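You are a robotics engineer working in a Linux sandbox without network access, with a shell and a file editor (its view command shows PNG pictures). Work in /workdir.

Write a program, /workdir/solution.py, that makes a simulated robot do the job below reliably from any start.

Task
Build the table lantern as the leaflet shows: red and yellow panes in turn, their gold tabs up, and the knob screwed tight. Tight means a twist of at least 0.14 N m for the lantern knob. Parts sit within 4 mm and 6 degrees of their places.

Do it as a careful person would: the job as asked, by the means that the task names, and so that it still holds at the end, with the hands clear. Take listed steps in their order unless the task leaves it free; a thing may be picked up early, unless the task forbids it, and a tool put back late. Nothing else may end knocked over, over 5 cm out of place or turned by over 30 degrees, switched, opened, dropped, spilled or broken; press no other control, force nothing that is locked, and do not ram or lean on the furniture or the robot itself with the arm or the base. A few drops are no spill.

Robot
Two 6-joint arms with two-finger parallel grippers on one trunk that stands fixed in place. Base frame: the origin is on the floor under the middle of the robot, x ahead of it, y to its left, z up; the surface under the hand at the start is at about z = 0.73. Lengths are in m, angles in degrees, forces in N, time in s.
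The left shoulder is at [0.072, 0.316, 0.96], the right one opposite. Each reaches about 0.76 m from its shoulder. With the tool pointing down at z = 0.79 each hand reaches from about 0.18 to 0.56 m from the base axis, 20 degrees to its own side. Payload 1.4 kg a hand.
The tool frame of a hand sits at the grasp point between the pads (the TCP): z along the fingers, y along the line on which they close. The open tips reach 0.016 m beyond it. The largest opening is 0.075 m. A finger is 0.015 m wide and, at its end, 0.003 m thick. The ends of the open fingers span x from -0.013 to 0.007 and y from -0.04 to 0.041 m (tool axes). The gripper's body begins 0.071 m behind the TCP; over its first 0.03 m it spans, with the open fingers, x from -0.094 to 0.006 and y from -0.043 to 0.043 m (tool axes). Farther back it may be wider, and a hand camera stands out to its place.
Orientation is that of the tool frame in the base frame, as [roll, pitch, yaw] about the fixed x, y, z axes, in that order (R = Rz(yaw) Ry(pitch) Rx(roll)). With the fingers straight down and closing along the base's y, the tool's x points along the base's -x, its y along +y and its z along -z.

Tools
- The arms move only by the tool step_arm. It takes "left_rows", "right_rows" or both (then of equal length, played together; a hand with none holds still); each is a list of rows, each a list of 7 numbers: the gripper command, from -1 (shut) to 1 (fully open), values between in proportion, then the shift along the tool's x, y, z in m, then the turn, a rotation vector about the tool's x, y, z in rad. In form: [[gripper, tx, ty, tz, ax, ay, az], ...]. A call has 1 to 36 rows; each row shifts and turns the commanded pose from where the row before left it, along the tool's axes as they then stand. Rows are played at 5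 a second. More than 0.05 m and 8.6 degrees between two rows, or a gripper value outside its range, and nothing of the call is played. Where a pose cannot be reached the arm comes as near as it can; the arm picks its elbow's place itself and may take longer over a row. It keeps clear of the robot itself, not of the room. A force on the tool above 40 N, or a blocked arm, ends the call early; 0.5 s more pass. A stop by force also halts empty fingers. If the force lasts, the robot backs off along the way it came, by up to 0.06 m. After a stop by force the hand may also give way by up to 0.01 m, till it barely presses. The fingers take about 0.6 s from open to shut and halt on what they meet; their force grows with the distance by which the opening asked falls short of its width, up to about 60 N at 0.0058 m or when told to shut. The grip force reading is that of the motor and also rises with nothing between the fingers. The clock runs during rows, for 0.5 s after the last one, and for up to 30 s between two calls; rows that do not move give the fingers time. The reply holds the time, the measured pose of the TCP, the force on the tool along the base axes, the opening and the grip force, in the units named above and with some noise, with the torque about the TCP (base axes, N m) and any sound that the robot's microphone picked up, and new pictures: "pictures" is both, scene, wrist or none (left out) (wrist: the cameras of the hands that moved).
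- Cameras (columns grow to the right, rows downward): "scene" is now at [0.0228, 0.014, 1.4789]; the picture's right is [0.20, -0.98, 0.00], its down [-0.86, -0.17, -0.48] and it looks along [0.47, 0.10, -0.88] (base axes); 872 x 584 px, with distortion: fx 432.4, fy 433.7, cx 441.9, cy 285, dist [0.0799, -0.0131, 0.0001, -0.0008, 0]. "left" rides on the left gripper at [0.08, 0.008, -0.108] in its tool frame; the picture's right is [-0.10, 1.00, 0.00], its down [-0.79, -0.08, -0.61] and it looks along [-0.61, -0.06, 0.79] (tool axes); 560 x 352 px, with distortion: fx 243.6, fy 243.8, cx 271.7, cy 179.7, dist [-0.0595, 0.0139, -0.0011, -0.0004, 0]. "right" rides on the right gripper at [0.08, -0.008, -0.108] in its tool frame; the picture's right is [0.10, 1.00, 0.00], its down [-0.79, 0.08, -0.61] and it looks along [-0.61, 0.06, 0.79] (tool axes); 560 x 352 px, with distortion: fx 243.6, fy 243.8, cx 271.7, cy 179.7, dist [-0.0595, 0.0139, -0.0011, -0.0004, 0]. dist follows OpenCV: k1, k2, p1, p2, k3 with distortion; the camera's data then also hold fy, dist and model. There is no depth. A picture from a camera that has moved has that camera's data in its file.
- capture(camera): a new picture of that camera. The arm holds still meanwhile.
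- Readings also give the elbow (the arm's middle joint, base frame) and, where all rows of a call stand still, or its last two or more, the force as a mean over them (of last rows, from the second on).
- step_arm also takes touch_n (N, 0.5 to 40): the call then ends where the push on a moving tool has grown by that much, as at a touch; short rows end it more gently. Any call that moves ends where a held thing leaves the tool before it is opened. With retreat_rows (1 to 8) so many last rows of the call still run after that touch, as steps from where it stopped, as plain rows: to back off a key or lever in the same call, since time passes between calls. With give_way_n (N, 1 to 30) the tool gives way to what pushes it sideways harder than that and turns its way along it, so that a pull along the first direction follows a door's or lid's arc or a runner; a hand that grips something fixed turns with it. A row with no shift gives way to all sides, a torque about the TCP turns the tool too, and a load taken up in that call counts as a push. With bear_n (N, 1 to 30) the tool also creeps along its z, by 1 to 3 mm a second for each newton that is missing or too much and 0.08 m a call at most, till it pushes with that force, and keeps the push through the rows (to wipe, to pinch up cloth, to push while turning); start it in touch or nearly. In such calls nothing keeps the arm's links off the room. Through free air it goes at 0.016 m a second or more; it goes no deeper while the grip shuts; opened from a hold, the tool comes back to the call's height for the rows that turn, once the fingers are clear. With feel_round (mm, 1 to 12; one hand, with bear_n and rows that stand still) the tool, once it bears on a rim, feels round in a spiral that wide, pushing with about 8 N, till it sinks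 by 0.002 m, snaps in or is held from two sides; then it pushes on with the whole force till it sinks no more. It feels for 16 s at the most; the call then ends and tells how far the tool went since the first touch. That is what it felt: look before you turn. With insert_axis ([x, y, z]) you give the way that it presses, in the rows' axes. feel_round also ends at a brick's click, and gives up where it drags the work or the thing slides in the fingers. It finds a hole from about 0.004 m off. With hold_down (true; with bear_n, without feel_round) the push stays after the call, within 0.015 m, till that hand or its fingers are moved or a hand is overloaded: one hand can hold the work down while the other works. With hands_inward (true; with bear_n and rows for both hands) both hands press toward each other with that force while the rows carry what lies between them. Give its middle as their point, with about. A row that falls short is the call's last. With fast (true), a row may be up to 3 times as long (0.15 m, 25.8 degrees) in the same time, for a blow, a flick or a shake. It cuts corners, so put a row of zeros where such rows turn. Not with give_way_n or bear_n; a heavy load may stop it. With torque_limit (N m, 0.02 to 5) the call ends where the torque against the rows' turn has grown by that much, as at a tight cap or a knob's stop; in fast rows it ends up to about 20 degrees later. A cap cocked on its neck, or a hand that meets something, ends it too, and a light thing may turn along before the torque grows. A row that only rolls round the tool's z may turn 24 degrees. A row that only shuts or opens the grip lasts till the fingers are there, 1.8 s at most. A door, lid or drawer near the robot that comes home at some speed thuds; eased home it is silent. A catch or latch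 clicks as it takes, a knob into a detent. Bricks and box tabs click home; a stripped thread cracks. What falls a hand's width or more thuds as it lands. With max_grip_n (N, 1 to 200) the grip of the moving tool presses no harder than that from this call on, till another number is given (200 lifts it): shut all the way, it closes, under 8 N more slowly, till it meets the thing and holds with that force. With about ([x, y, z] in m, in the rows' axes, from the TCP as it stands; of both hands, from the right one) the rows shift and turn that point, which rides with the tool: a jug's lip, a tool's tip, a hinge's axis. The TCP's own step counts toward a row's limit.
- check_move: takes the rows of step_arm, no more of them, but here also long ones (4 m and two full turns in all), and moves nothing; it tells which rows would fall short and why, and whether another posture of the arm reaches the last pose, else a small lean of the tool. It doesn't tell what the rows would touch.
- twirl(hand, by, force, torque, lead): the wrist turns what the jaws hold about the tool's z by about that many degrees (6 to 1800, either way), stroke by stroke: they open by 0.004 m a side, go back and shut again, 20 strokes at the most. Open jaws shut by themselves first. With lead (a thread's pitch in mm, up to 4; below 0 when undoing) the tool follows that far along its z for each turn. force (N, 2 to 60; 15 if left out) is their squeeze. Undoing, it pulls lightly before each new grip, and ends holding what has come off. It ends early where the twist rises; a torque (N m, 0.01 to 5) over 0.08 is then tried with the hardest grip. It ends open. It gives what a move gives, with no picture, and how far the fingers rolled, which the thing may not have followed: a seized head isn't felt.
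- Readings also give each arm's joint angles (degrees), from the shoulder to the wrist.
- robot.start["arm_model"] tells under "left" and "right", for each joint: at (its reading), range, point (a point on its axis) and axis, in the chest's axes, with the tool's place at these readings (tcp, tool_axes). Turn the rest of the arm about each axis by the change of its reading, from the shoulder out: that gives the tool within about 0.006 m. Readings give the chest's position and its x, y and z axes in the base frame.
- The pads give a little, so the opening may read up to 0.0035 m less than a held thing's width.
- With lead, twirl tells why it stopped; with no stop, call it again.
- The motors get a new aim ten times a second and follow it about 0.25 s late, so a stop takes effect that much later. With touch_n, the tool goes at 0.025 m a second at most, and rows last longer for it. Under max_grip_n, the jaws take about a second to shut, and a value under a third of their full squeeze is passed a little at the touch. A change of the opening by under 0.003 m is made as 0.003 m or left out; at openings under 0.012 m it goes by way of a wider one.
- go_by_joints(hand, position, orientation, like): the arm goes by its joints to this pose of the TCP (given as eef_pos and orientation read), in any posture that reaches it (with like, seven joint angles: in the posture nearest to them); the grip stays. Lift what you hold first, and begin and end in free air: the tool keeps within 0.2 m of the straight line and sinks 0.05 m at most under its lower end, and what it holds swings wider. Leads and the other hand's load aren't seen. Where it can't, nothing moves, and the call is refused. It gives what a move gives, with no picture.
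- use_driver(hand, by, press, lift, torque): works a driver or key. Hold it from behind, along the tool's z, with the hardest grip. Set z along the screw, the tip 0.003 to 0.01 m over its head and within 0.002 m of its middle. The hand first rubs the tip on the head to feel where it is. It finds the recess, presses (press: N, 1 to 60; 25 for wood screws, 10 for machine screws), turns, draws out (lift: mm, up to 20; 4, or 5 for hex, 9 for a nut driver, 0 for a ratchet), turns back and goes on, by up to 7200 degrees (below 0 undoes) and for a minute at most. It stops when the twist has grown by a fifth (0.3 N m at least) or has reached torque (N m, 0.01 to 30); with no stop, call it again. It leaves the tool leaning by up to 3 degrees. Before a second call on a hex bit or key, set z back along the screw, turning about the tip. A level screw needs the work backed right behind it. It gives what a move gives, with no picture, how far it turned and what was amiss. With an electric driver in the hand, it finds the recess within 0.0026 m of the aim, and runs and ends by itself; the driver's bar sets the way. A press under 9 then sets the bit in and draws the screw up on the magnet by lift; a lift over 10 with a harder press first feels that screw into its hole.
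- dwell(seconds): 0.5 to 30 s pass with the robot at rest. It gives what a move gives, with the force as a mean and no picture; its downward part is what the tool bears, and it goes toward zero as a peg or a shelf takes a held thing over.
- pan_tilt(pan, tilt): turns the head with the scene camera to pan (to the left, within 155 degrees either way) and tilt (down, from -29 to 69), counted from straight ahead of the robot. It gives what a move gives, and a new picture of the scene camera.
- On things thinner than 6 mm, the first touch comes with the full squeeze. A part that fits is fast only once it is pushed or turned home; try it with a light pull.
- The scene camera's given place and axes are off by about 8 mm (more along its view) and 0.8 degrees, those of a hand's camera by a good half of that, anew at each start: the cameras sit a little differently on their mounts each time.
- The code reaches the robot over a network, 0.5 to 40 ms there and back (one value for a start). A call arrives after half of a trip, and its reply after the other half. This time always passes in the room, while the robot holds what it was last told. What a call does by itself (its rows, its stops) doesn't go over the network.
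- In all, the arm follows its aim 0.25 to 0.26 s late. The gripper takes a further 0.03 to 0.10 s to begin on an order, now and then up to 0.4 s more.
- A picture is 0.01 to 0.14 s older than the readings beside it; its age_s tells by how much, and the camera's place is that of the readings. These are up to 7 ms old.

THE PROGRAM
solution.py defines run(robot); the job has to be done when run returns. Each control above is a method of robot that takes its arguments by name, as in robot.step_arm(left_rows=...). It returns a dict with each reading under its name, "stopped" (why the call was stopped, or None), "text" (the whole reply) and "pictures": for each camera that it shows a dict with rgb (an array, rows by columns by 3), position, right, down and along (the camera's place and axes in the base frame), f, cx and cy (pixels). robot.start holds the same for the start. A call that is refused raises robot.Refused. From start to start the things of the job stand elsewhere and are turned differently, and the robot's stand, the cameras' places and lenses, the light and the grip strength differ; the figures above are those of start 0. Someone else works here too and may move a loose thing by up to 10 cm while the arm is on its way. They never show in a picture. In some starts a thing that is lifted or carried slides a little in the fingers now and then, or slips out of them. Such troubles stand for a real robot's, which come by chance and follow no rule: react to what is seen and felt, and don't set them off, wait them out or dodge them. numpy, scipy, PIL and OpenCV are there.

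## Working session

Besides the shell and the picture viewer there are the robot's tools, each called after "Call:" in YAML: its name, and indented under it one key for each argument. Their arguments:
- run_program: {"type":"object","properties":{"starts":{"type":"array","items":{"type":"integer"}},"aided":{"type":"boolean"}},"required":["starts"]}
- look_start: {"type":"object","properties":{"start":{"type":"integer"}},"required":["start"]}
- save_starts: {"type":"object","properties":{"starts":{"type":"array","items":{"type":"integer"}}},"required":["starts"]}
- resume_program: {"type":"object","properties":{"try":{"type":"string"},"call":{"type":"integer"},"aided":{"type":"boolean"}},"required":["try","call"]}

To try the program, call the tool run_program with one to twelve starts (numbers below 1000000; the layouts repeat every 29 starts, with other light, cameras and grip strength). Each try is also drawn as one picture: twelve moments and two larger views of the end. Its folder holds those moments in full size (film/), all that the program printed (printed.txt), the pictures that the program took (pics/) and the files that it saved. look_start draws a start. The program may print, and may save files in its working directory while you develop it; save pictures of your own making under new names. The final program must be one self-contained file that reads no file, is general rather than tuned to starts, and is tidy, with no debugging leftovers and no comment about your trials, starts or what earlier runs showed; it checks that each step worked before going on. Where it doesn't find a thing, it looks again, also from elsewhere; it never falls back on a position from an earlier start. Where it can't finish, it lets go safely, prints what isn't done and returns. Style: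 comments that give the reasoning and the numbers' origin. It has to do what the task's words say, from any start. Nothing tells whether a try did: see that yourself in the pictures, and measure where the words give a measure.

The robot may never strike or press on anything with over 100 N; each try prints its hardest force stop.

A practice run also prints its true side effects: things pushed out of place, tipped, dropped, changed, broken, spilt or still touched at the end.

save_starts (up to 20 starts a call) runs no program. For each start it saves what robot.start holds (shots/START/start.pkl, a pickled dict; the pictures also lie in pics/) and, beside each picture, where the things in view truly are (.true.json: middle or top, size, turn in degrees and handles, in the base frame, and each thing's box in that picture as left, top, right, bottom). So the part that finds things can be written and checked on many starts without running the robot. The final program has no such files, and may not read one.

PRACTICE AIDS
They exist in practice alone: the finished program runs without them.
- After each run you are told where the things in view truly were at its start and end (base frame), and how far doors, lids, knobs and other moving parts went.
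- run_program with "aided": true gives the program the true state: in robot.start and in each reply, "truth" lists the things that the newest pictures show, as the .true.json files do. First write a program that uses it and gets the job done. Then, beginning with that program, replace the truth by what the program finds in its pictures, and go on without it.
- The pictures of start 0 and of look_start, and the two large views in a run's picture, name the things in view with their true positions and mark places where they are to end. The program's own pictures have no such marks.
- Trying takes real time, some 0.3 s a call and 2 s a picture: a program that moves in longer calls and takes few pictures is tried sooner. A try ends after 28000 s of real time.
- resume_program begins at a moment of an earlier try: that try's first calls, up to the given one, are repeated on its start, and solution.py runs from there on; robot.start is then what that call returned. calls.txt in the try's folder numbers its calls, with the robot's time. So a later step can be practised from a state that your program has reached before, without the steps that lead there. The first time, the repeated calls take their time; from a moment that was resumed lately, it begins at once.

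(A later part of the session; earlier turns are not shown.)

```bash
cd /workdir; cat src/g_arm.py src/h_cell.py
```

```text
# ---------------------------------------------------------------- the arms

def read_pose(reply, side):
    turn = Rotation.from_euler('xyz', reply[side + '_orientation'], degrees=True)
    return pose(reply[side + '_eef_pos'], turn.as_matrix())


class Arm:
    """An arm as it truly stands, given its readings and the errors learnt so far."""

    # Errors of the six joints, in degrees: prior mean and spread, from fits of pictures to readings.
    # The rows multiply: 1, the gravity torque (N m), its sign, the last direction of travel, and 1
    # again for a rest that holds only while the posture changes little.
    ERRORS = np.array([[0, 0, 0, 1.5, 0, 0], [0, .047, .02, .35, .6, 0], [0, 0, 0, .1, .1, 0],
                       [-.15, -.045, 0, -.03, -.06, -.07], [0, 0, 0, 0, 0, 0]]) * DEG
    SPREADS = np.array([[.7, .7, .7, 2.2, 2.2, 2.2], [0, .03, .04, .2, .4, 0], [0, 0, 0, .1, .1, .05],
                        [.05, .04, .03, .04, .05, .06], [.08, .08, .08, .12, .15, .15]]) * DEG
    MASSES = [0, 1.3, 0.9, 0.45, 0.4, 0.7]      # kg, carried beyond each joint
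    STIFFNESS = np.array([80, 80, 80, 14, 10, 10])      # N m / rad, from pressing on the table
    LINKS = [link_shape(264, 38, 38), link_shape(252, 35, 70), link_shape(74, 35, 70)]
    WRIST = wrist_shape()

    def __init__(self, belief, start, side):
        self.belief, self.side = belief, side
        self.linkage = Linkage(start, side)
        self.base = Thing(belief, 'base', T=pose(self.linkage.base + mm(5, 0, 0), -0.6 * DEG * Y), cover=doubt([6, 4, 4], [.4, .6, .3]))
        self.errors = self.ERRORS.copy()
        belief.enrol(self, np.diag(self.SPREADS.ravel() ** 2))
        self.command = read_pose(start, side)
        self.q = self.linkage.joints(self.command)
        self.gap, self.grip, self.force = start[side + '_finger_gap'], 1.0, np.zeros(3)
        self.travel, self.weight = np.zeros(6), 0.0
        # How far the command has to lead a joint that moves backward or forward; refined in use.
        self.lead = np.array([[-.3, -.6, -.75, -.4, -.45, -.4], [.3, .6, .3, .4, .45, .4]]) * DEG
        self.mount = inv(self.command) @ View(start['pictures'][side]).read
        self.camera = Thing(belief, side, parent=self, T=self.mount, cover=doubt([3, 2.5, 4.5], 0.35))

    def factors(self, q, travel):
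        T, points, axes = self.linkage.frames(q)
        ends = np.concatenate([points[..., 1:, :], T[..., None, :3, 3]], axis=-2)
        moments = (points + ends) / 2 * np.c_[self.MASSES]
        beyond = np.cumsum(moments[..., ::-1, :], axis=-2)[..., ::-1, :] - points * np.c_[np.cumsum(self.MASSES[::-1])[::-1]]
        torque = (np.cross(beyond, -9.81 * Z) * axes).sum(axis=-1)
        return np.stack(np.broadcast_arrays(1.0, torque, np.tanh(torque / 0.05), travel, 1.0), axis=-2)

    def bent(self, q, travel=None):
        """True joint angles for read ones."""
        return q + (self.factors(q, self.travel if travel is None else travel) * self.errors).sum(axis=-2)

    def sag(self, q):
        """The joints' give under each newton that hangs from the tool, with the sign that makes up for it."""
        T, points, axes = self.linkage.frames(q)
        return np.cross(axes, T[:3, 3] - points)[:, 2] / self.STIFFNESS

    def shift(self):
        return self.base.T @ pose(-self.linkage.base)

    def world(self, q=None):
        return self.shift() @ self.linkage.tool(self.bent(self.q if q is None else q))

    def joints_for(self, T, travel=None):
        """The readings at which the tool is truly at T (... x 4 x 4)."""
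        q = true = self.linkage.joints(inv(self.shift()) @ T)
        for _ in range(2):
            q = q + true - self.bent(q, travel)
        return q

    def jacobian(self):
        _, points, axes = self.linkage.frames(self.bent(self.q))
        twists = adjoint(self.shift()) @ np.c_[np.cross(points, axes), axes].T
        J = self.base.jacobian()
        J[:, self.block] = np.hstack([twists * factor for factor in self.factors(self.q, self.travel)])
        return J

    def correct(self, step):
        self.errors += step.reshape(self.errors.shape)

    def moved(self, path):
        """Takes note of joint readings passed on the way, the last being the present one."""
        change = np.linalg.norm(path[-1] - self.q)
        for q in path:
            self.travel = np.clip(self.travel + (q - self.q) / (0.25 * DEG), -1, 1)
            self.q = q
        kept, rest = np.exp(-change / (40 * DEG)), slice(self.block.stop - 6, self.block.stop)
        self.errors[-1] *= kept
        self.belief.cover[rest] *= kept
        self.belief.cover[:, rest] *= kept
        self.belief.loosen(rest, np.diag(self.SPREADS[-1] ** 2) * (1 - kept ** 2))

    def bodies(self, q=None, gap=None):
        """(shape, pose in the room) of the jaws, the wrist and the three links."""
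        T, points, axes = self.linkage.frames(self.bent(self.q if q is None else q))
        places = [T, T]
        for a, b in zip(points[1:4], points[2:5]):
            places.append(pose(a, np.c_[np.cross(axes[1], unit(b - a)), axes[1], unit(b - a)]))
        shapes = [jaw_shape(round((self.gap if gap is None else gap) / MM)), self.WRIST] + self.LINKS
        return [(shape, self.shift() @ place) for shape, place in zip(shapes, places)]


# ---------------------------------------------------------------- moving and looking

class Trouble(Exception):
    """A step did not go as planned; the caller looks again and retries or gives up."""


class Cell:
    """The robot, the things before it, and what is known of both."""

    # Folded over its own base, an arm hides nothing from the head and keeps off the furniture beside it.
    PARK = np.array([45, -40, 115, 80, 0, 0]) * DEG

    TRUNK = trunk_shape()

    def __init__(self, robot):
        self.robot = robot
        self.belief = Belief()
        self.arms = self.left, self.right = [Arm(self.belief, robot.start, side) for side in ('left', 'right')]
        self.head = Thing(self.belief, 'scene')
        self.things = []

    def other(self, arm):
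        return self.arms[arm is self.left]

    def held(self, arm):
        return next((thing for thing in self.things if thing.parent is arm), None)

    # ------------------------------------------------------------ looking

    def hiders(self, camera, thing):
        """All that may stand between a camera and a thing, in the camera's frame."""
        back = inv(camera.world())
        hiders = [(other.shape, back @ other.world(), 0) for other in self.things if other is not thing and not other.lost]
        for arm in self.arms:
            own = camera.parent is arm
            hiders += [(shape, back @ T, 0.7 * MM if own else 4 * MM) for shape, T in arm.bodies()[:1 if own else None]]
        return hiders

    def forecast(self, camera, thing):
        """A thing's pose in a camera's frame, and how that pose depends on the filter's errors."""
        T = thing.world()
        return inv(camera.world()) @ T, adjoint(inv(T)) @ (thing.jacobian() - camera.jacobian())

    def match(self, view, camera, thing):
        """Fits a thing in a picture and learns from it. True: found; False: not there; None: not in view."""
        T, jacobian = self.forecast(camera, thing)
        cover, hiders = jacobian @ self.belief.cover @ jacobian.T, self.hiders(camera, thing)
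        fit = Fit(view, thing.shape, T, cover, hiders)
        if fit.length < 60:
            return None
        if thing.slip.any() and fit.share < 0.85:
            other = Fit(view, thing.shape, T, cover + thing.slip, hiders)
            if other.share > max(fit.share + 0.06, 0.55):
                fit = other
                self.belief.loosen(thing.block, thing.slip)
        self.fit = fit
        if fit.share < NEEDED.get(thing.name, 0.53):
            return False
        self.belief.learn(jacobian, *fit.reading())
        return True

    def picture(self, camera):
        view = View(self.robot.capture(camera=camera.name)['pictures'][camera.name])
        arm = camera.parent
        if arm:
            arm.moved([arm.linkage.joints(view.read @ inv(arm.mount))])
        return view

    def look(self, camera, things):
        """Takes a picture and matches these things in it, in this order."""
        view = self.picture(camera)
        return {thing: self.match(view, camera, thing) for thing in things if not thing.lost}

    def see_fingers(self, arm, view):
        """The fingers' outline in the hand's picture tells where the camera sits on its mount."""
        T = inv(arm.camera.T)
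        jacobian = np.zeros((6, Belief.SIZE))
        jacobian[:, arm.camera.block] = -adjoint(arm.camera.T)
        fit = Fit(view, jaw_shape(round(arm.gap / MM)), T, jacobian @ self.belief.cover @ jacobian.T, [])
        self.fit = fit
        if fit.share > 0.45:
            self.belief.learn(jacobian, *fit.reading())

    def turn_head(self, pan, tilt):
        view = View(self.robot.pan_tilt(pan=pan, tilt=tilt)['pictures']['scene'])
        self.head.put(None, view.read, doubt([5, 5, 8], 0.7))
        return view

    # ------------------------------------------------------------ moving

    def note(self, arm, reply, path=()):
        for each in self.arms:
            q = each.linkage.joints(read_pose(reply, each.side))
            each.moved([*path[:-1], q] if each is arm and not reply['stopped'] else [q])
            each.gap, each.force = reply[each.side + '_finger_gap'], np.array(reply[each.side + '_contact_force'])
        if reply['stopped']:
            arm.command = read_pose(reply, arm.side)
        return reply

    def play(self, arm, aims, path=(), **options):
        """Commands joint angles, one set to a row. Returns the reply of the last call."""
        for first in range(0, len(aims), 36):
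            rows = []
            for T in arm.linkage.tool(np.array(aims[first:first + 36])):
                rows.append([float(arm.grip), *step_between(arm.command, T).tolist()])
                arm.command = T
            reply = self.note(arm, self.robot.step_arm(**{arm.side + '_rows': rows}, **options), path[first:first + 36])
            if 'out of reach' in reply['text']:
                self.sync(arm)
                raise Trouble('the %s arm fell short' % arm.side)
            if reply['stopped']:
                break
        return reply

    def follow(self, arm, path, **options):
        """Leads the joints along a list of readings, each by as much as friction and load hold it back.

        A joint that is to stay is aimed at the middle of its friction, where it does not creep.
        """
        anchor, aims, run = arm.q, [], np.zeros(6)
        for q in path:
            step = np.where(np.abs(q - anchor) > 0.07 * DEG, q - anchor, 0)
            run = np.where(step * run < 0, 0, run) + step
            anchor = anchor + step
            lead = np.where(run > 0, arm.lead[1], np.where(run < 0, arm.lead[0], arm.lead.mean(axis=0)))
            aims.append(np.clip(anchor + lead + arm.weight * arm.sag(q), Linkage.LOW, Linkage.HIGH))
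        reply = self.play(arm, aims + aims[-1:], path + path[-1:], **options)
        if reply['stopped']:
            raise Trouble(reply['stopped'])
        return anchor - arm.q, run

    def adapt(self, arm, short, run):
        """Learns from how far the joints fell short after a move through free air."""
        sliding = np.abs(run) > 1.0 * DEG
        if self.held(arm):
            sag = arm.sag(arm.q) * sliding
            extra = sag @ short / (sag @ sag + (0.25 * DEG) ** 2)
            arm.weight, short = arm.weight + extra, short - extra * sag
        for way, moved in enumerate([run < 0, run > 0]):
            arm.lead[way] += 0.2 * np.clip(short, -0.4 * DEG, 0.4 * DEG) * (moved & sliding)

    def line(self, arm, T, pace=10 * MM, free=True, **options):
        """Moves the tool straight to a true pose, by `pace` a row; not free: it may bear on something."""
        start = arm.world()
        way = gap_between(start, T)
        count = int(max(np.linalg.norm(way[:3]) / pace, np.linalg.norm(way[3:]) / (3 * DEG))) + 1
        poses = np.array([pose(start[:3, 3] + share * way[:3], rot(share * way[3:]) @ start[:3, :3])
                          for share in np.arange(count + 1) / count])
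        path = arm.joints_for(poses)
        travel = np.where(np.abs(path[-1] - arm.q) > 0.1 * DEG, np.sign(path[-1] - path[-2]), arm.travel)
        outcome = self.follow(arm, list(arm.joints_for(poses[1:], travel)), **options)
        if free:
            self.adapt(arm, *outcome)

    def settle(self, arm, T, points, tolerance):
        """Corrects until points that ride on the tool stand where pose T would put them, mainly sideways.

        A joint that is moved comes to rest some 0.15 degrees off at random, so each correction
        uses only those joints that gain more than they spoil.
        """
        weights = np.array([1, 1, 0.3])
        extra = np.zeros(6)
        for attempt in range(13):
            now = apply(arm.world(), points)
            miss = ((apply(T, points) - now) * weights).ravel()
            if np.abs(miss).max() < tolerance * (1 + 0.08 * attempt) or attempt == 12:
                return np.abs(miss).max()
            _, pivots, axes = arm.linkage.frames(arm.q)
            levers = (np.cross(axes[:, None], now - pivots[:, None]) * weights).reshape(6, -1).T
            options = []
            for used in itertools.product([0, 1], repeat=6):
                A = levers * used
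                step = np.linalg.solve(A.T @ A + 0.06 ** 2 * len(points) * np.eye(6), A.T @ miss)
                options.append((np.sum((miss - A @ step) ** 2) + np.sum((0.1 * DEG * A) ** 2) + 0.06 ** 2 * len(points) * step @ step, step))
            step = min(options[1:], key=lambda option: option[0])[1]
            sense = np.sign(step)
            play = arm.bent(arm.q) - arm.bent(arm.q, np.where(sense, sense, arm.travel))
            before, wanted = arm.q, step + play + sense * 0.07 * DEG * (np.abs(step + play) < 0.07 * DEG)
            self.follow(arm, [before + wanted + extra * (extra * sense > 0)])
            # A joint that stuck is asked for more the next time.
            extra = np.where(np.abs(arm.q - before) < 0.3 * np.abs(wanted), extra * (extra * sense > 0) + 0.15 * DEG * sense, 0)

    def relax(self, arm):
        """Takes the strain off the joints where they stand."""
        self.follow(arm, [arm.q])

    def set_jaws(self, arm, opening, **options):
        arm.grip = np.clip(2 * opening / 0.075 - 1, -1, 1)
        reply = self.play(arm, [arm.linkage.joints(arm.command)] * 3, **options)
        if reply['stopped']:
            raise Trouble(reply['stopped'])

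    def sync(self, arm):
        """Makes the robot's commanded pose the present one, which rows then count from."""
        T = arm.linkage.tool(arm.q)
        angles = Rotation.from_matrix(T[:3, :3]).as_euler('xyz', degrees=True)
        self.note(arm, self.robot.go_by_joints(hand=arm.side, position=T[:3, 3].tolist(), orientation=angles.tolist()))
        arm.command = T

    # ------------------------------------------------------------ finding a way

    def obstacles(self, arm, skip=()):
        """Points on all that this arm must not touch."""
        bodies = [(thing.shape, thing.world()) for thing in self.things if not (thing.lost or thing.parent is arm or thing in skip)]
        bodies += self.other(arm).bodies() + [(self.TRUNK, EYE)]
        return np.vstack([apply(T, shape.skin) for shape, T in bodies])

    def clearance(self, arm, q, points, gap=None, load=None):
        """Distance of the arm and its load (shape, pose in the hand) from the points and the table, up to 40 mm."""
        bodies = arm.bodies(q, gap)
        if load:
            bodies.append((load[0], bodies[0][1] @ load[1]))
        least = 40 * MM
        for shape, T in bodies:
            corners = apply(T, shape.corners)
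            low, high = corners.min(axis=0), corners.max(axis=0)
            least = min(least, low[2] - TABLE)
            near = points[((points > low - least) & (points < high + least)).all(axis=1)]
            if len(near):
                least = min(least, shape.distance(apply(inv(T), near)).min())
        return least

    @staticmethod
    def between(arm, a, b):
        """Readings from a to b, at most 25 mm and 5 degrees apart at the tool."""
        T = arm.linkage.tool(np.linspace(a, b, 21))
        turns = Rotation.from_matrix(T[1:, :3, :3] @ T[:-1, :3, :3].transpose(0, 2, 1)).magnitude()
        count = 20 * max(np.linalg.norm(np.diff(T[:, :3, 3], axis=0), axis=1).max() / (25 * MM), turns.max() / (5 * DEG))
        return list(np.linspace(a, b, int(count) + 2)[1:])

    def route(self, arm, goal):
        """Readings that lead to the goal clear of everything: straight in the joints, or by raised poses."""
        thing = self.held(arm)
        load, points = thing and (thing.shape, thing.T), self.obstacles(arm)
        ends = [arm.q, goal]
        margin = [self.clearance(arm, q, points, load=load) - 2 * MM for q in ends]
        places = [arm.world(q) for q in ends]

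        def free(a, b):
            # The open-loop error is up to 15 mm; near the ends the way may be as tight as they are.
            for q in self.between(arm, a, b):
                here = arm.world(q)[:3, 3]
                needed = min(22 * MM, *(m + 0.1 * np.linalg.norm(here - T[:3, 3]) for m, T in zip(margin, places)))
                if self.clearance(arm, q, points, load=load) < needed:
                    return False
            return True

        random = np.random.default_rng(0)
        trees = [[[q]] for q in ends]
        for attempt in range(300):
            side = attempt % 2
            chain = trees[side][-1]
            for other in sorted(trees[1 - side], key=len)[:4]:
                if free(chain[-1], other[-1]):
                    stops = (other + chain[::-1]) if side else (chain + other[::-1])
                    return [q for a, b in zip(stops, stops[1:]) for q in self.between(arm, a, b) + [b]]
            for _ in range(30):
                side = (attempt + 1) % 2
                chain = trees[side][random.integers(len(trees[side]))]
                T = arm.world(chain[-1])
                wild = min(1, attempt / 12)
                T = pose(T[:3, 3] + random.uniform(0.02, 0.1) * Z + wild * random.normal(0, 0.04, 3) - wild * 0.02 * X,
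                         rot(wild * random.normal(0, 0.15, 3)) @ T[:3, :3])
                q = arm.joints_for(T)
                if arm.linkage.room(q) > 2 * DEG and T[2, 3] < 1.2 and free(chain[-1], q):
                    trees[side].append(chain + [q])
                    break
        raise Trouble('no free way for the %s arm' % arm.side)

    def travel(self, arm, T):
        q = arm.joints_for(T)
        if arm.linkage.room(q) < 0:
            raise Trouble('out of reach of the %s arm' % arm.side)
        self.adapt(arm, *self.follow(arm, self.route(arm, q)))

    def park(self, arm):
        q = self.PARK * [np.sign(arm.linkage.base[1]), 1, 1, 1, 1, 1]
        if np.abs(arm.q - q).max() > 3 * DEG:
            self.follow(arm, self.route(arm, q))
```

```bash
cd /workdir; cat src/i_hands.py dev/hooks.py dev/aided.py dev/common.py
```

```text
# ---------------------------------------------------------------- taking and setting down

PAD = pose(mm(0, 0, 8))     # the middle of the pads' ends, where they touch first


def grasps(place, facings, pitches, at=EYE):
    """Tool poses, in a part's frame, that have the pads at a place; angles in degrees."""
    return np.array([at @ grasp(place, f * DEG, p * DEG) @ inv(PAD) for p in pitches for f in facings])


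class Hands(Cell):

    def reach(self, arm, tools, heights):
        """The least room to the joints' limits at tool poses raised by each of the heights."""
        rooms = [arm.linkage.room(arm.linkage.joints(inv(arm.shift()) @ raised(tools, h)) - arm.errors[0]) for h in heights]
        return np.min(rooms, axis=0)

    def room_for_hand(self, arm, T, heights, gap, points):
        return min(self.clearance(arm, arm.joints_for(raised(T, h)), points, gap) for h in heights)

    def choose(self, arm, thing, holds, opening, rise, goals, drop, cost=0, margin=5 * MM):
        """The hold and the goal that leave the joints most room and the hand clear at both ends."""
        takes, puts = thing.world() @ holds, goals[:, None] @ holds
        room = np.minimum(self.reach(arm, takes, (0, rise)), self.reach(arm, puts, (0, drop / 2, drop)))
        # Pitched by more than 30 degrees, the hand's camera no longer sees what lies below the fingers.
        blind = np.maximum(np.arccos(-puts[..., 2, 2].clip(-1, 1)) - 30 * DEG, 0)
        merit = np.where(room > 2 * DEG, np.minimum(room, 15 * DEG) + 0.1 * room - 0.4 * blind - cost, -np.inf)
        points, blocked = self.obstacles(arm, [thing]), {}
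        for flat in np.argsort(-merit, axis=None)[:1500]:
            goal, hold = np.unravel_index(flat, merit.shape)
            if merit[goal, hold] == -np.inf:
                break
            if hold not in blocked:
                blocked[hold] = self.room_for_hand(arm, takes[hold], (0, rise / 2, rise), opening, points) < margin
            if not blocked[hold] and self.room_for_hand(arm, puts[goal, hold], (0, drop / 2), opening, points) >= margin:
                return holds[hold], goals[goal], merit[goal, hold]
        raise Trouble('no way to handle the %s with the %s arm' % (thing.name, arm.side))

    def take(self, arm, thing, hold, width, opening, squeeze, rise, weight, marks):
        self.travel(arm, raised(thing.world() @ hold, 0.06))
        self.set_jaws(arm, opening)
        if not self.look(arm.camera, marks + [thing])[thing]:
            raise Trouble('the %s is not where it was' % thing.name)
        self.line(arm, raised(thing.world() @ hold, 0.025))
        self.look(arm.camera, marks + [thing])
        self.line(arm, thing.world() @ hold, 5 * MM)
        self.settle(arm, thing.world() @ hold, mm((0, -20, 8), (0, 20, 8)), 1.2 * MM)
        self.relax(arm)
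        self.set_jaws(arm, 0, max_grip_n=squeeze)
        if abs(arm.gap - width + 1.2 * MM) > 3 * MM:
            raise Trouble('the fingers closed to %.1f mm on the %s' % (arm.gap / MM, thing.name))
        # The pads centre the thing and square it to themselves; it stays free to pivot between them.
        pads = inv(thing.world()) @ arm.world() @ PAD
        thing.pass_to(arm, doubt([.5, 1, .5], [1, 1.5, 1], pads), doubt([3, .5, 3], [1.5, 7, 1.5], pads))
        thing.T[1, 3] -= apply(thing.T @ hold, PAD[:3, 3])[1]
        arm.weight = weight
        self.line(arm, raised(arm.world(), rise), 4 * MM)

    def watch(self, arm, target):
        """Posts an idle arm where its camera sees a place from the side, across the head's line of sight."""
        seen = apply(inv(arm.camera.world()), target)
        if 0.33 < seen[2] < 0.44 and abs(seen[0]) < 0.06 and -0.2 < seen[1] < -0.07 and arm.gap > 0.07:
            return
        inward, options = -np.sign(arm.linkage.base[1]), []
        for facing, distance, dip in itertools.product(np.arange(50, 131, 10) * DEG, (0.37, 0.4, 0.43), np.array([15, 25, 35]) * DEG):
            sight = np.cos(dip) * heading(inward * facing) - np.sin(dip) * Z
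            # The camera sees past the fingers best some 18 degrees off the tool's axis.
            T = grasp(target - distance * sight, inward * facing, 72 * DEG - dip) @ pose(-arm.mount[:3, 3])
            q = arm.joints_for(T)
            if arm.linkage.room(q) > 4 * DEG:
                # The elbow should stay over the robot's own platform, away from the furniture beside it.
                options.append((np.sin(facing) - distance - abs(dip - 25 * DEG) + min(inward * q[0], 0) + min(q[1], 0), q, T))
        points = self.obstacles(arm)
        for _, q, T in sorted(options, key=lambda option: -option[0]):
            if self.clearance(arm, q, points, 0.075) > 35 * MM:
                self.travel(arm, T)
                self.set_jaws(arm, 0.075)
                return
        self.park(arm)

    def inspect(self, arm, things):
        """Looks at a held thing and its goal with the hand's own camera and from the side."""
        return [self.look(camera, things) for camera in (self.other(arm).camera, arm.camera, self.head)]

    def release(self, arm, thing, opening, base, T, cover, slip, rise):
        arm.weight = 0.0
        self.relax(arm)
        self.set_jaws(arm, opening)
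        thing.put(base, T, cover, slip)
        self.line(arm, raised(arm.world(), rise), 5 * MM)

# ======== development hooks (never part of the final program)
import pickle, time, os, sys, traceback
np.set_printoptions(precision=2,suppress=True,linewidth=170)
class Rec:
    def __init__(s,robot): s._r=robot; s.start=robot.start; s.Refused=robot.Refused; s.log=[('start',{},robot.start)]; s.n=0
    def __getattr__(s,name):
        if name.startswith('_'): raise AttributeError(name)
        def call(**kw):
            s.n+=1
            try: r=getattr(s._r,name)(**kw)
            except s.Refused as e: say('REFUSED',name,str(e)[:300]); raise
            s.log.append((name,kw,{**r,'_n':s.n,'pictures':{c:{k:v for k,v in p.items() if k!='rgb'} for c,p in (r.get('pictures') or {}).items()}}))
            if r.get('stopped'): say('   STOPPED',name,r['stopped'])
            if 'sound' in r['text']: say('   SOUND',[l for l in r['text'].split('\n') if 'sound' in l])
            return r
        return call
REC=[None]; LOGF=[None]; T0=time.time()
def say(*a):
    if LOGF[0] is None: LOGF[0]=open('dev.txt','w')
    print('[%d]'%(REC[0].n if REC[0] else 0),*a,file=LOGF[0],flush=True)
_match=Cell.match; _picture=Cell.picture; OBS=[]
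def match(self,view,camera,thing):
    T0,J=self.forecast(camera,thing); D=J@self.belief.cover@J.T; hid=self.hiders(camera,thing); self.fit=None
    r=_match(self,view,camera,thing); f=self.fit
    if f is not None:
        say('   see',camera.name,thing.name,r,'share %.2f len %d b %.2f'%(f.share,f.length,getattr(f,'bias',0)),'step',(f.step/spread(1,1)).round(1),'sd',(np.sqrt(np.diag(D))/spread(1,1)).round(1))
        OBS.append(dict(n=REC[0].n,cam=camera.name,name=thing.name,T0=T0,T=f.pose(),doubt=D,ok=r,share=f.share,camT=camera.world(),slip=thing.slip,
            others=[(t.name,inv(camera.world())@t.world()) for t in self.things if t is not thing and not t.lost],
            arms=[(a.side,a.gap,[inv(camera.world())@T for sh,T in a.bodies()]) for a in self.arms]))
    return r
Cell.match=match
class _P(pickle.Pickler):
    def persistent_id(s,o):
        if isinstance(o,Rec): return 'robot'
        if isinstance(o,type) and globals().get(o.__name__) is o: return 'class:'+o.__name__
        if isinstance(o,View): return 'none'
def checkpoint(job,name):
    with open('cp_%s.pkl'%name,'wb') as f: _P(f).dump((REC[0].n,job))
    say('CHECKPOINT',name)
def restore(path):
    class U(pickle.Unpickler):
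        def persistent_load(s,p): return REC[0] if p=='robot' else None if p=='none' else globals()[p[6:]]
    n,job=U(open(path,'rb')).load()
    if REC[0]: REC[0].n=n
    return job
def harness(body):
    def run(robot):
        REC[0]=Rec(robot); LOGF[0]=None; OBS.clear(); t=time.time(); c=time.process_time()
        try: body(REC[0])
        except Exception: say(traceback.format_exc()); print(traceback.format_exc()[-600:])
        finally:
            say('END real %.0f s, cpu %.0f s'%(time.time()-t,time.process_time()-c))
            pickle.dump(REC[0].log,open('log.pkl','wb')); pickle.dump(OBS,open('obs.pkl','wb'))
    return run
def mmv(v): return (np.asarray(v)/MM).round(1)
def show(T): return '%s yaw %.1f tilt %.1f'%(mmv(T[:3,3]),yaw_of(T)/DEG,tilt_of(T)/DEG)
def from_truth(c,truth):
    def T(t): return pose([*t['centre'][:2],t['foot_top_z'][0]],t['yaw']*DEG*Z)
    def add(name,shape,parent,T,sigma,slip=FIXED):
        t=Thing(c.belief,name,shape); t.put(parent,T,sigma,slip); c.things.append(t); return t
    g=lambda n:[t for t in truth if n in t['name']]
    rest=doubt([2,2,.15],[.05,.05,1]); slip=doubt([4,4,0],[0,0,3])
    c.foot=add('foot',foot_shape(),None,T(g('foot')[0]),rest,slip); c.crown=add('crown',crown_shape(),None,T(g('crown')[0]),rest,slip)
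    c.roof=add('roof',roof_shape(),None,T(g('roof')[0]),rest,slip); c.candle=add('candle',candle_shape(),None,T(g('candle')[0]),doubt([2,2,.15],[.05,.05,0]),doubt([4,4,0],0))
    def mean(L): M=T(L[0]); M[:3,3]=[*np.mean([t['centre'][:2] for t in L],0),TABLE]; return M
    c.stand=add('stand',stand_shape(),None,mean(g('post')),rest,slip); c.rack=add('rack',rack_shape(),None,mean(g('pane')),rest,slip)
    c.posts=[add('post',post_shape(),c.stand,at,doubt([.4,.4,.3],[.5,.5,0])) for at in COLLARS]
    c.panes=[add('pane',pane_shape(),c.rack,at,doubt([1,.5,.3],[1,.3,.5])) for at in BAYS]
    for p in c.panes: p.colour=min(g('pane'),key=lambda t:np.linalg.norm(t['centre'][:2]-p.world()[:2,3]))['name'][0]
def begin(robot):
    c=Hands(robot)
    for a in c.arms:
        c.see_fingers(a,View(robot.start['pictures'][a.side])); say('fingers',c.fit.share,c.fit.step/spread(1,1))
        c.sync(a); say(robot.log[-1][2]['text'][:200].replace('\n',' | '))
        c.park(a)
    v=c.turn_head(0,58); from_truth(c,robot.log[-1][2]['truth'])
    for t in c.things: c.match(v,c.head,t)
    say('head',step_between(v.read,c.head.T)/spread(1,1))
    return c
def state(a):
    r=[x[2] for x in REC[0].log if a.side+'_grasp_force' in x[2]][-1]
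    return 'gap %.1f F %s cmd-q %s w %.1f'%(a.gap/MM,a.force,((a.linkage.joints(a.command)-a.q)/DEG).round(1),a.weight)
def flat(T): return pose([*T[:2,3],TABLE],yaw_of(T)*Z)
O=np.zeros((1,3)); ALL=range(0,360,15)
def off(c,thing,goal):
    D=inv(goal)@thing.world(); return '%s %s'%(mmv(D[:3,3]),(rotvec(D)/DEG).round(1))
def insert(c,a,thing,seat,entry,points,tol,marks,probe=6*MM,tries=4,lift=25*MM):
    tool=lambda h: raised(c.foot.world()@seat,h)@inv(thing.T)
    c.watch(c.other(a),c.foot.world()[:3,3]+0.13*Z)
    c.travel(a,tool(entry+lift)); c.inspect(a,marks+[thing])
    for k in range(tries):
        c.line(a,tool(entry+5*MM),4*MM); c.inspect(a,marks+[thing])
        miss=c.settle(a,tool(entry+3*MM),apply(thing.T,points),tol)
        say('  above',off(c,thing,raised(c.foot.world()@seat,entry)))
        c.line(a,tool(entry-probe),2*MM,free=False)
        say('  probe',off(c,thing,raised(c.foot.world()@seat,entry)),state(a))
        if (inv(c.foot.world()@seat)@thing.world())[2,3]<entry-0.55*probe: return True
        c.line(a,raised(a.world(),8*MM),3*MM)
    raise Trouble('not in')
def seat_down(c,a,thing,seat,over=2*MM):
    c.line(a,raised(c.foot.world()@seat,-over)@inv(thing.T),2*MM,free=False); say('  seated',off(c,thing,c.foot.world()@seat),state(a))
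def placed(c): return [p for p in c.posts if p.parent is c.foot]
def do_post(c,a):
    post=min([p for p in c.posts if p.parent is c.stand],key=lambda p:np.linalg.norm(p.world()[:2,3]-a.linkage.base[:2]))
    free=[S for S in SOCKETS if all(np.linalg.norm(p.T[:2,3]-S[:2,3])>0.02 for p in placed(c))]
    S=max(free,key=lambda S:np.linalg.norm((c.foot.world()@S)[:2,3]-a.linkage.base[:2]))
    hold,goal,m=c.choose(a,post,grasps(mm(0,0,92),ALL,(20,25,30)),0.032,0.04,c.foot.world()@S@pose(FLOOR*Z)@spins(24),0.04)
    c.take(a,post,hold,0.016,0.032,60,0.04,0.3,[c.foot,c.stand]); say('post',state(a))
    rel=inv(c.foot.world())@goal
    insert(c,a,post,rel,0.0135,O,0.7*MM,[c.foot]); seat_down(c,a,post,rel,0)
    c.release(a,post,0.032,c.foot,rel,doubt([.4,.4,.5],[.5,.5,0]),doubt([.3,.3,1],[2.5,2.5,0]),0.06); c.look(c.other(a).camera,[c.foot,post])
def do_crown(c,a):
    holds=np.vstack([grasps(mm(0,0,10.5),(0,180),(10,20,30),at) for at in SLOTS])
    seat=pose((FLOOR+POST-PEG)*Z)
    hold,goal,m=c.choose(a,c.crown,holds,0.045,0.05,c.foot.world()@seat@spins(6),0.03,margin=0.001); say('merit',m/DEG,show(c.crown.world()@hold),show(goal@hold))
    c.take(a,c.crown,hold,0.022,0.045,60,0.05,0.8,[c.foot,c.roof]); say(state(a))
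    rel=inv(c.foot.world())@goal
    insert(c,a,c.crown,rel,0.013,np.array([S[:3,3] for S in SOCKETS]),1.2*MM,[c.foot]+c.posts); seat_down(c,a,c.crown,rel)
    c.inspect(a,[c.foot,c.crown]); say('crown',off(c,c.crown,c.foot.world()@rel))
    c.release(a,c.crown,0.045,c.foot,rel,doubt([1,1,.5],[.3,.3,.5]),doubt([2,2,4],[3,3,2]),0.06); c.inspect(a,[c.foot,c.crown]); say('crown',off(c,c.crown,c.foot.world()@rel))
def upgrade(c):
    SH=dict(foot=foot_shape,crown=crown_shape,candle=candle_shape,post=post_shape,stand=stand_shape,pane=pane_shape,rack=rack_shape,roof=roof_shape,knob=knob_shape)
    for t in c.things:
        t.shape=SH[t.name]()
        if np.ndim(t.slip)==1: t.slip=np.diag(t.slip**2)
    for t in [c.head]+[a.camera for a in c.arms]: t.slip=FIXED
    return c
def do_roof(c,a):
    seat=pose(0.1585*Z)
    hold,goal,m=c.choose(a,c.roof,grasps(mm(0,0,79),ALL,(15,20,25,30,35,40)),0.05,0.05,c.foot.world()@seat@spins(6),0.05); say('merit',m/DEG,show(c.roof.world()@hold),show(goal@hold))
    c.take(a,c.roof,hold,0.030,0.05,60,0.05,2.5,[c.foot]); say(state(a))
    rel=inv(c.foot.world())@goal
    insert(c,a,c.roof,rel,0.014,np.c_[polygon(0.07),np.zeros(6)],1.2*MM,[c.foot,c.crown],probe=11*MM); seat_down(c,a,c.roof,rel)
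    c.inspect(a,[c.foot,c.crown,c.roof]); say('roof',off(c,c.roof,c.foot.world()@rel))
    c.release(a,c.roof,0.05,c.foot,rel,doubt([1,1,.5],[.3,.3,1.5]),doubt([3,3,6],[3,3,2]),0.06); c.inspect(a,[c.foot,c.crown,c.roof]); say('roof',off(c,c.roof,c.foot.world()@rel))
def lying(place,alpha): return pose(place,alpha*Z)@pose(turn=np.c_[Z,-Y,X])@pose(-0.018*Z)
def stand_knob(c,a,spot):
    k=c.knob; B=range(45,61,5)
    holds=np.vstack([grasps(mm(0,0,11),[180],B),grasps(mm(0,0,11),[0],[-b for b in B])])
    tilt=13*DEG
    goals=pose(spot)@spins(24)@pose(mm(14,0,0),tilt*Y)@pose(mm(-14,0,0))
    goals=pose(spot)@spins(24)@pose(mm(-14,0,0),-tilt*Y)@pose(mm(14,0,0))
    hold,goal,m=c.choose(a,k,holds,0.05,0.04,goals,0.03,margin=0.002); say('merit',m/DEG,show(k.world()@hold),show(goal@hold))
    c.take(a,k,hold,0.028,0.05,30,0.04,0.2,[c.foot]); say(state(a))
    c.travel(a,raised(goal,0.03)@inv(k.T)); c.look(a.camera,[c.foot,k]); c.look(c.head,[c.foot,k])
    c.line(a,raised(goal,0.001)@inv(k.T),3*MM,free=False); say(show(k.world()),state(a))
    c.release(a,k,0.05,None,pose([*k.world()[:2,3],TABLE]),doubt([3,3,.15],[.05,.05,0]),doubt([6,6,0],0),0.05); c.look(a.camera,[c.foot,k]); say(show(k.world()))
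def turn_knob(c,a,spot):
    k=c.knob; B=range(75,91,5)
    holds=np.vstack([grasps(mm(0,0,10),[180],B),grasps(mm(0,0,10),[0],[-b for b in B])])
    out=np.arctan2(*(spot-a.linkage.base)[1::-1])
    goals=np.array([lying([*spot[:2],TABLE+0.014],out+d*DEG) for d in (-100,-90,-80,80,90,100)])
    hold,goal,m=c.choose(a,k,holds,0.05,0.03,goals,0.03,margin=0.002); say('merit',m/DEG,show(k.world()@hold),show(goal@hold))
    c.take(a,k,hold,0.028,0.05,30,0.03,0.2,[c.foot]); say(state(a))
    c.travel(a,raised(goal,0.03)@inv(k.T)); c.look(a.camera,[c.foot,k])
    c.line(a,raised(goal,0.0)@inv(k.T),3*MM,free=False); say(show(k.world()),state(a))
    W=k.world()
    c.release(a,k,0.05,None,lying([*apply(W,mm(0,0,18))[:2],TABLE+0.014],np.arctan2(W[1,2],W[0,2])),doubt([.2,3,3],[8,.5,0],pose(0.018*Z)),doubt([0,5,5],[15,0,0],pose(0.018*Z)),0.05); c.look(a.camera,[c.foot,k]); say(show(k.world()))
def arc(c,a,centre,angle,drop=0.0):
    T0=a.world(); n=int(abs(angle)/(6*DEG))+1
    poses=np.array([pose(centre-drop*s*Z,s*angle*Z)@pose(-centre)@T0 for s in np.arange(n+1)/n])
    return list(a.joints_for(poses[1:],np.sign(np.diff(a.joints_for(poses),axis=0))))
def wrench(a):
    r=[x[2] for x in REC[0].log if a.side+'_grasp_force' in x[2]][-1]
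    return 'tq %s gripF %s'%(r[a.side+'_wrist_torque'],r[a.side+'_grasp_force'])
def spy(c,arm,target,cands,clear=30*MM):
    points=c.obstacles(arm); out=[]
    for facing,distance,dip in cands:
        sight=np.cos(dip*DEG)*heading(facing*DEG)-np.sin(dip*DEG)*Z
        T=grasp(target-distance*sight,facing*DEG,(72-dip)*DEG)@pose(-arm.mount[:3,3])
        q=arm.joints_for(T)
        if arm.linkage.room(q)>3*DEG and c.clearance(arm,q,points,0.075)>clear: out.append((T,(facing,distance,dip)))
    return out
def sweep(c,a,centre,hold,a0,a1,dz0,dz1,**kw):
    n=int(abs(a1-a0)/(6*DEG))+1
    poses=np.array([pose(centre+(dz0+s*(dz1-dz0))*Z,(a0+s*(a1-a0))*Z)@hold for s in np.arange(n+1)/n])
    c.follow(a,list(a.joints_for(poses[1:],np.sign(np.diff(a.joints_for(poses),axis=0)))),**kw)
def truth_of(name):
    for x in REC[0].log[::-1][:3]:
        for t in x[2].get('truth') or []:
            if name in t['name']: return {k:v for k,v in t.items() if k not in('name','size')}
```

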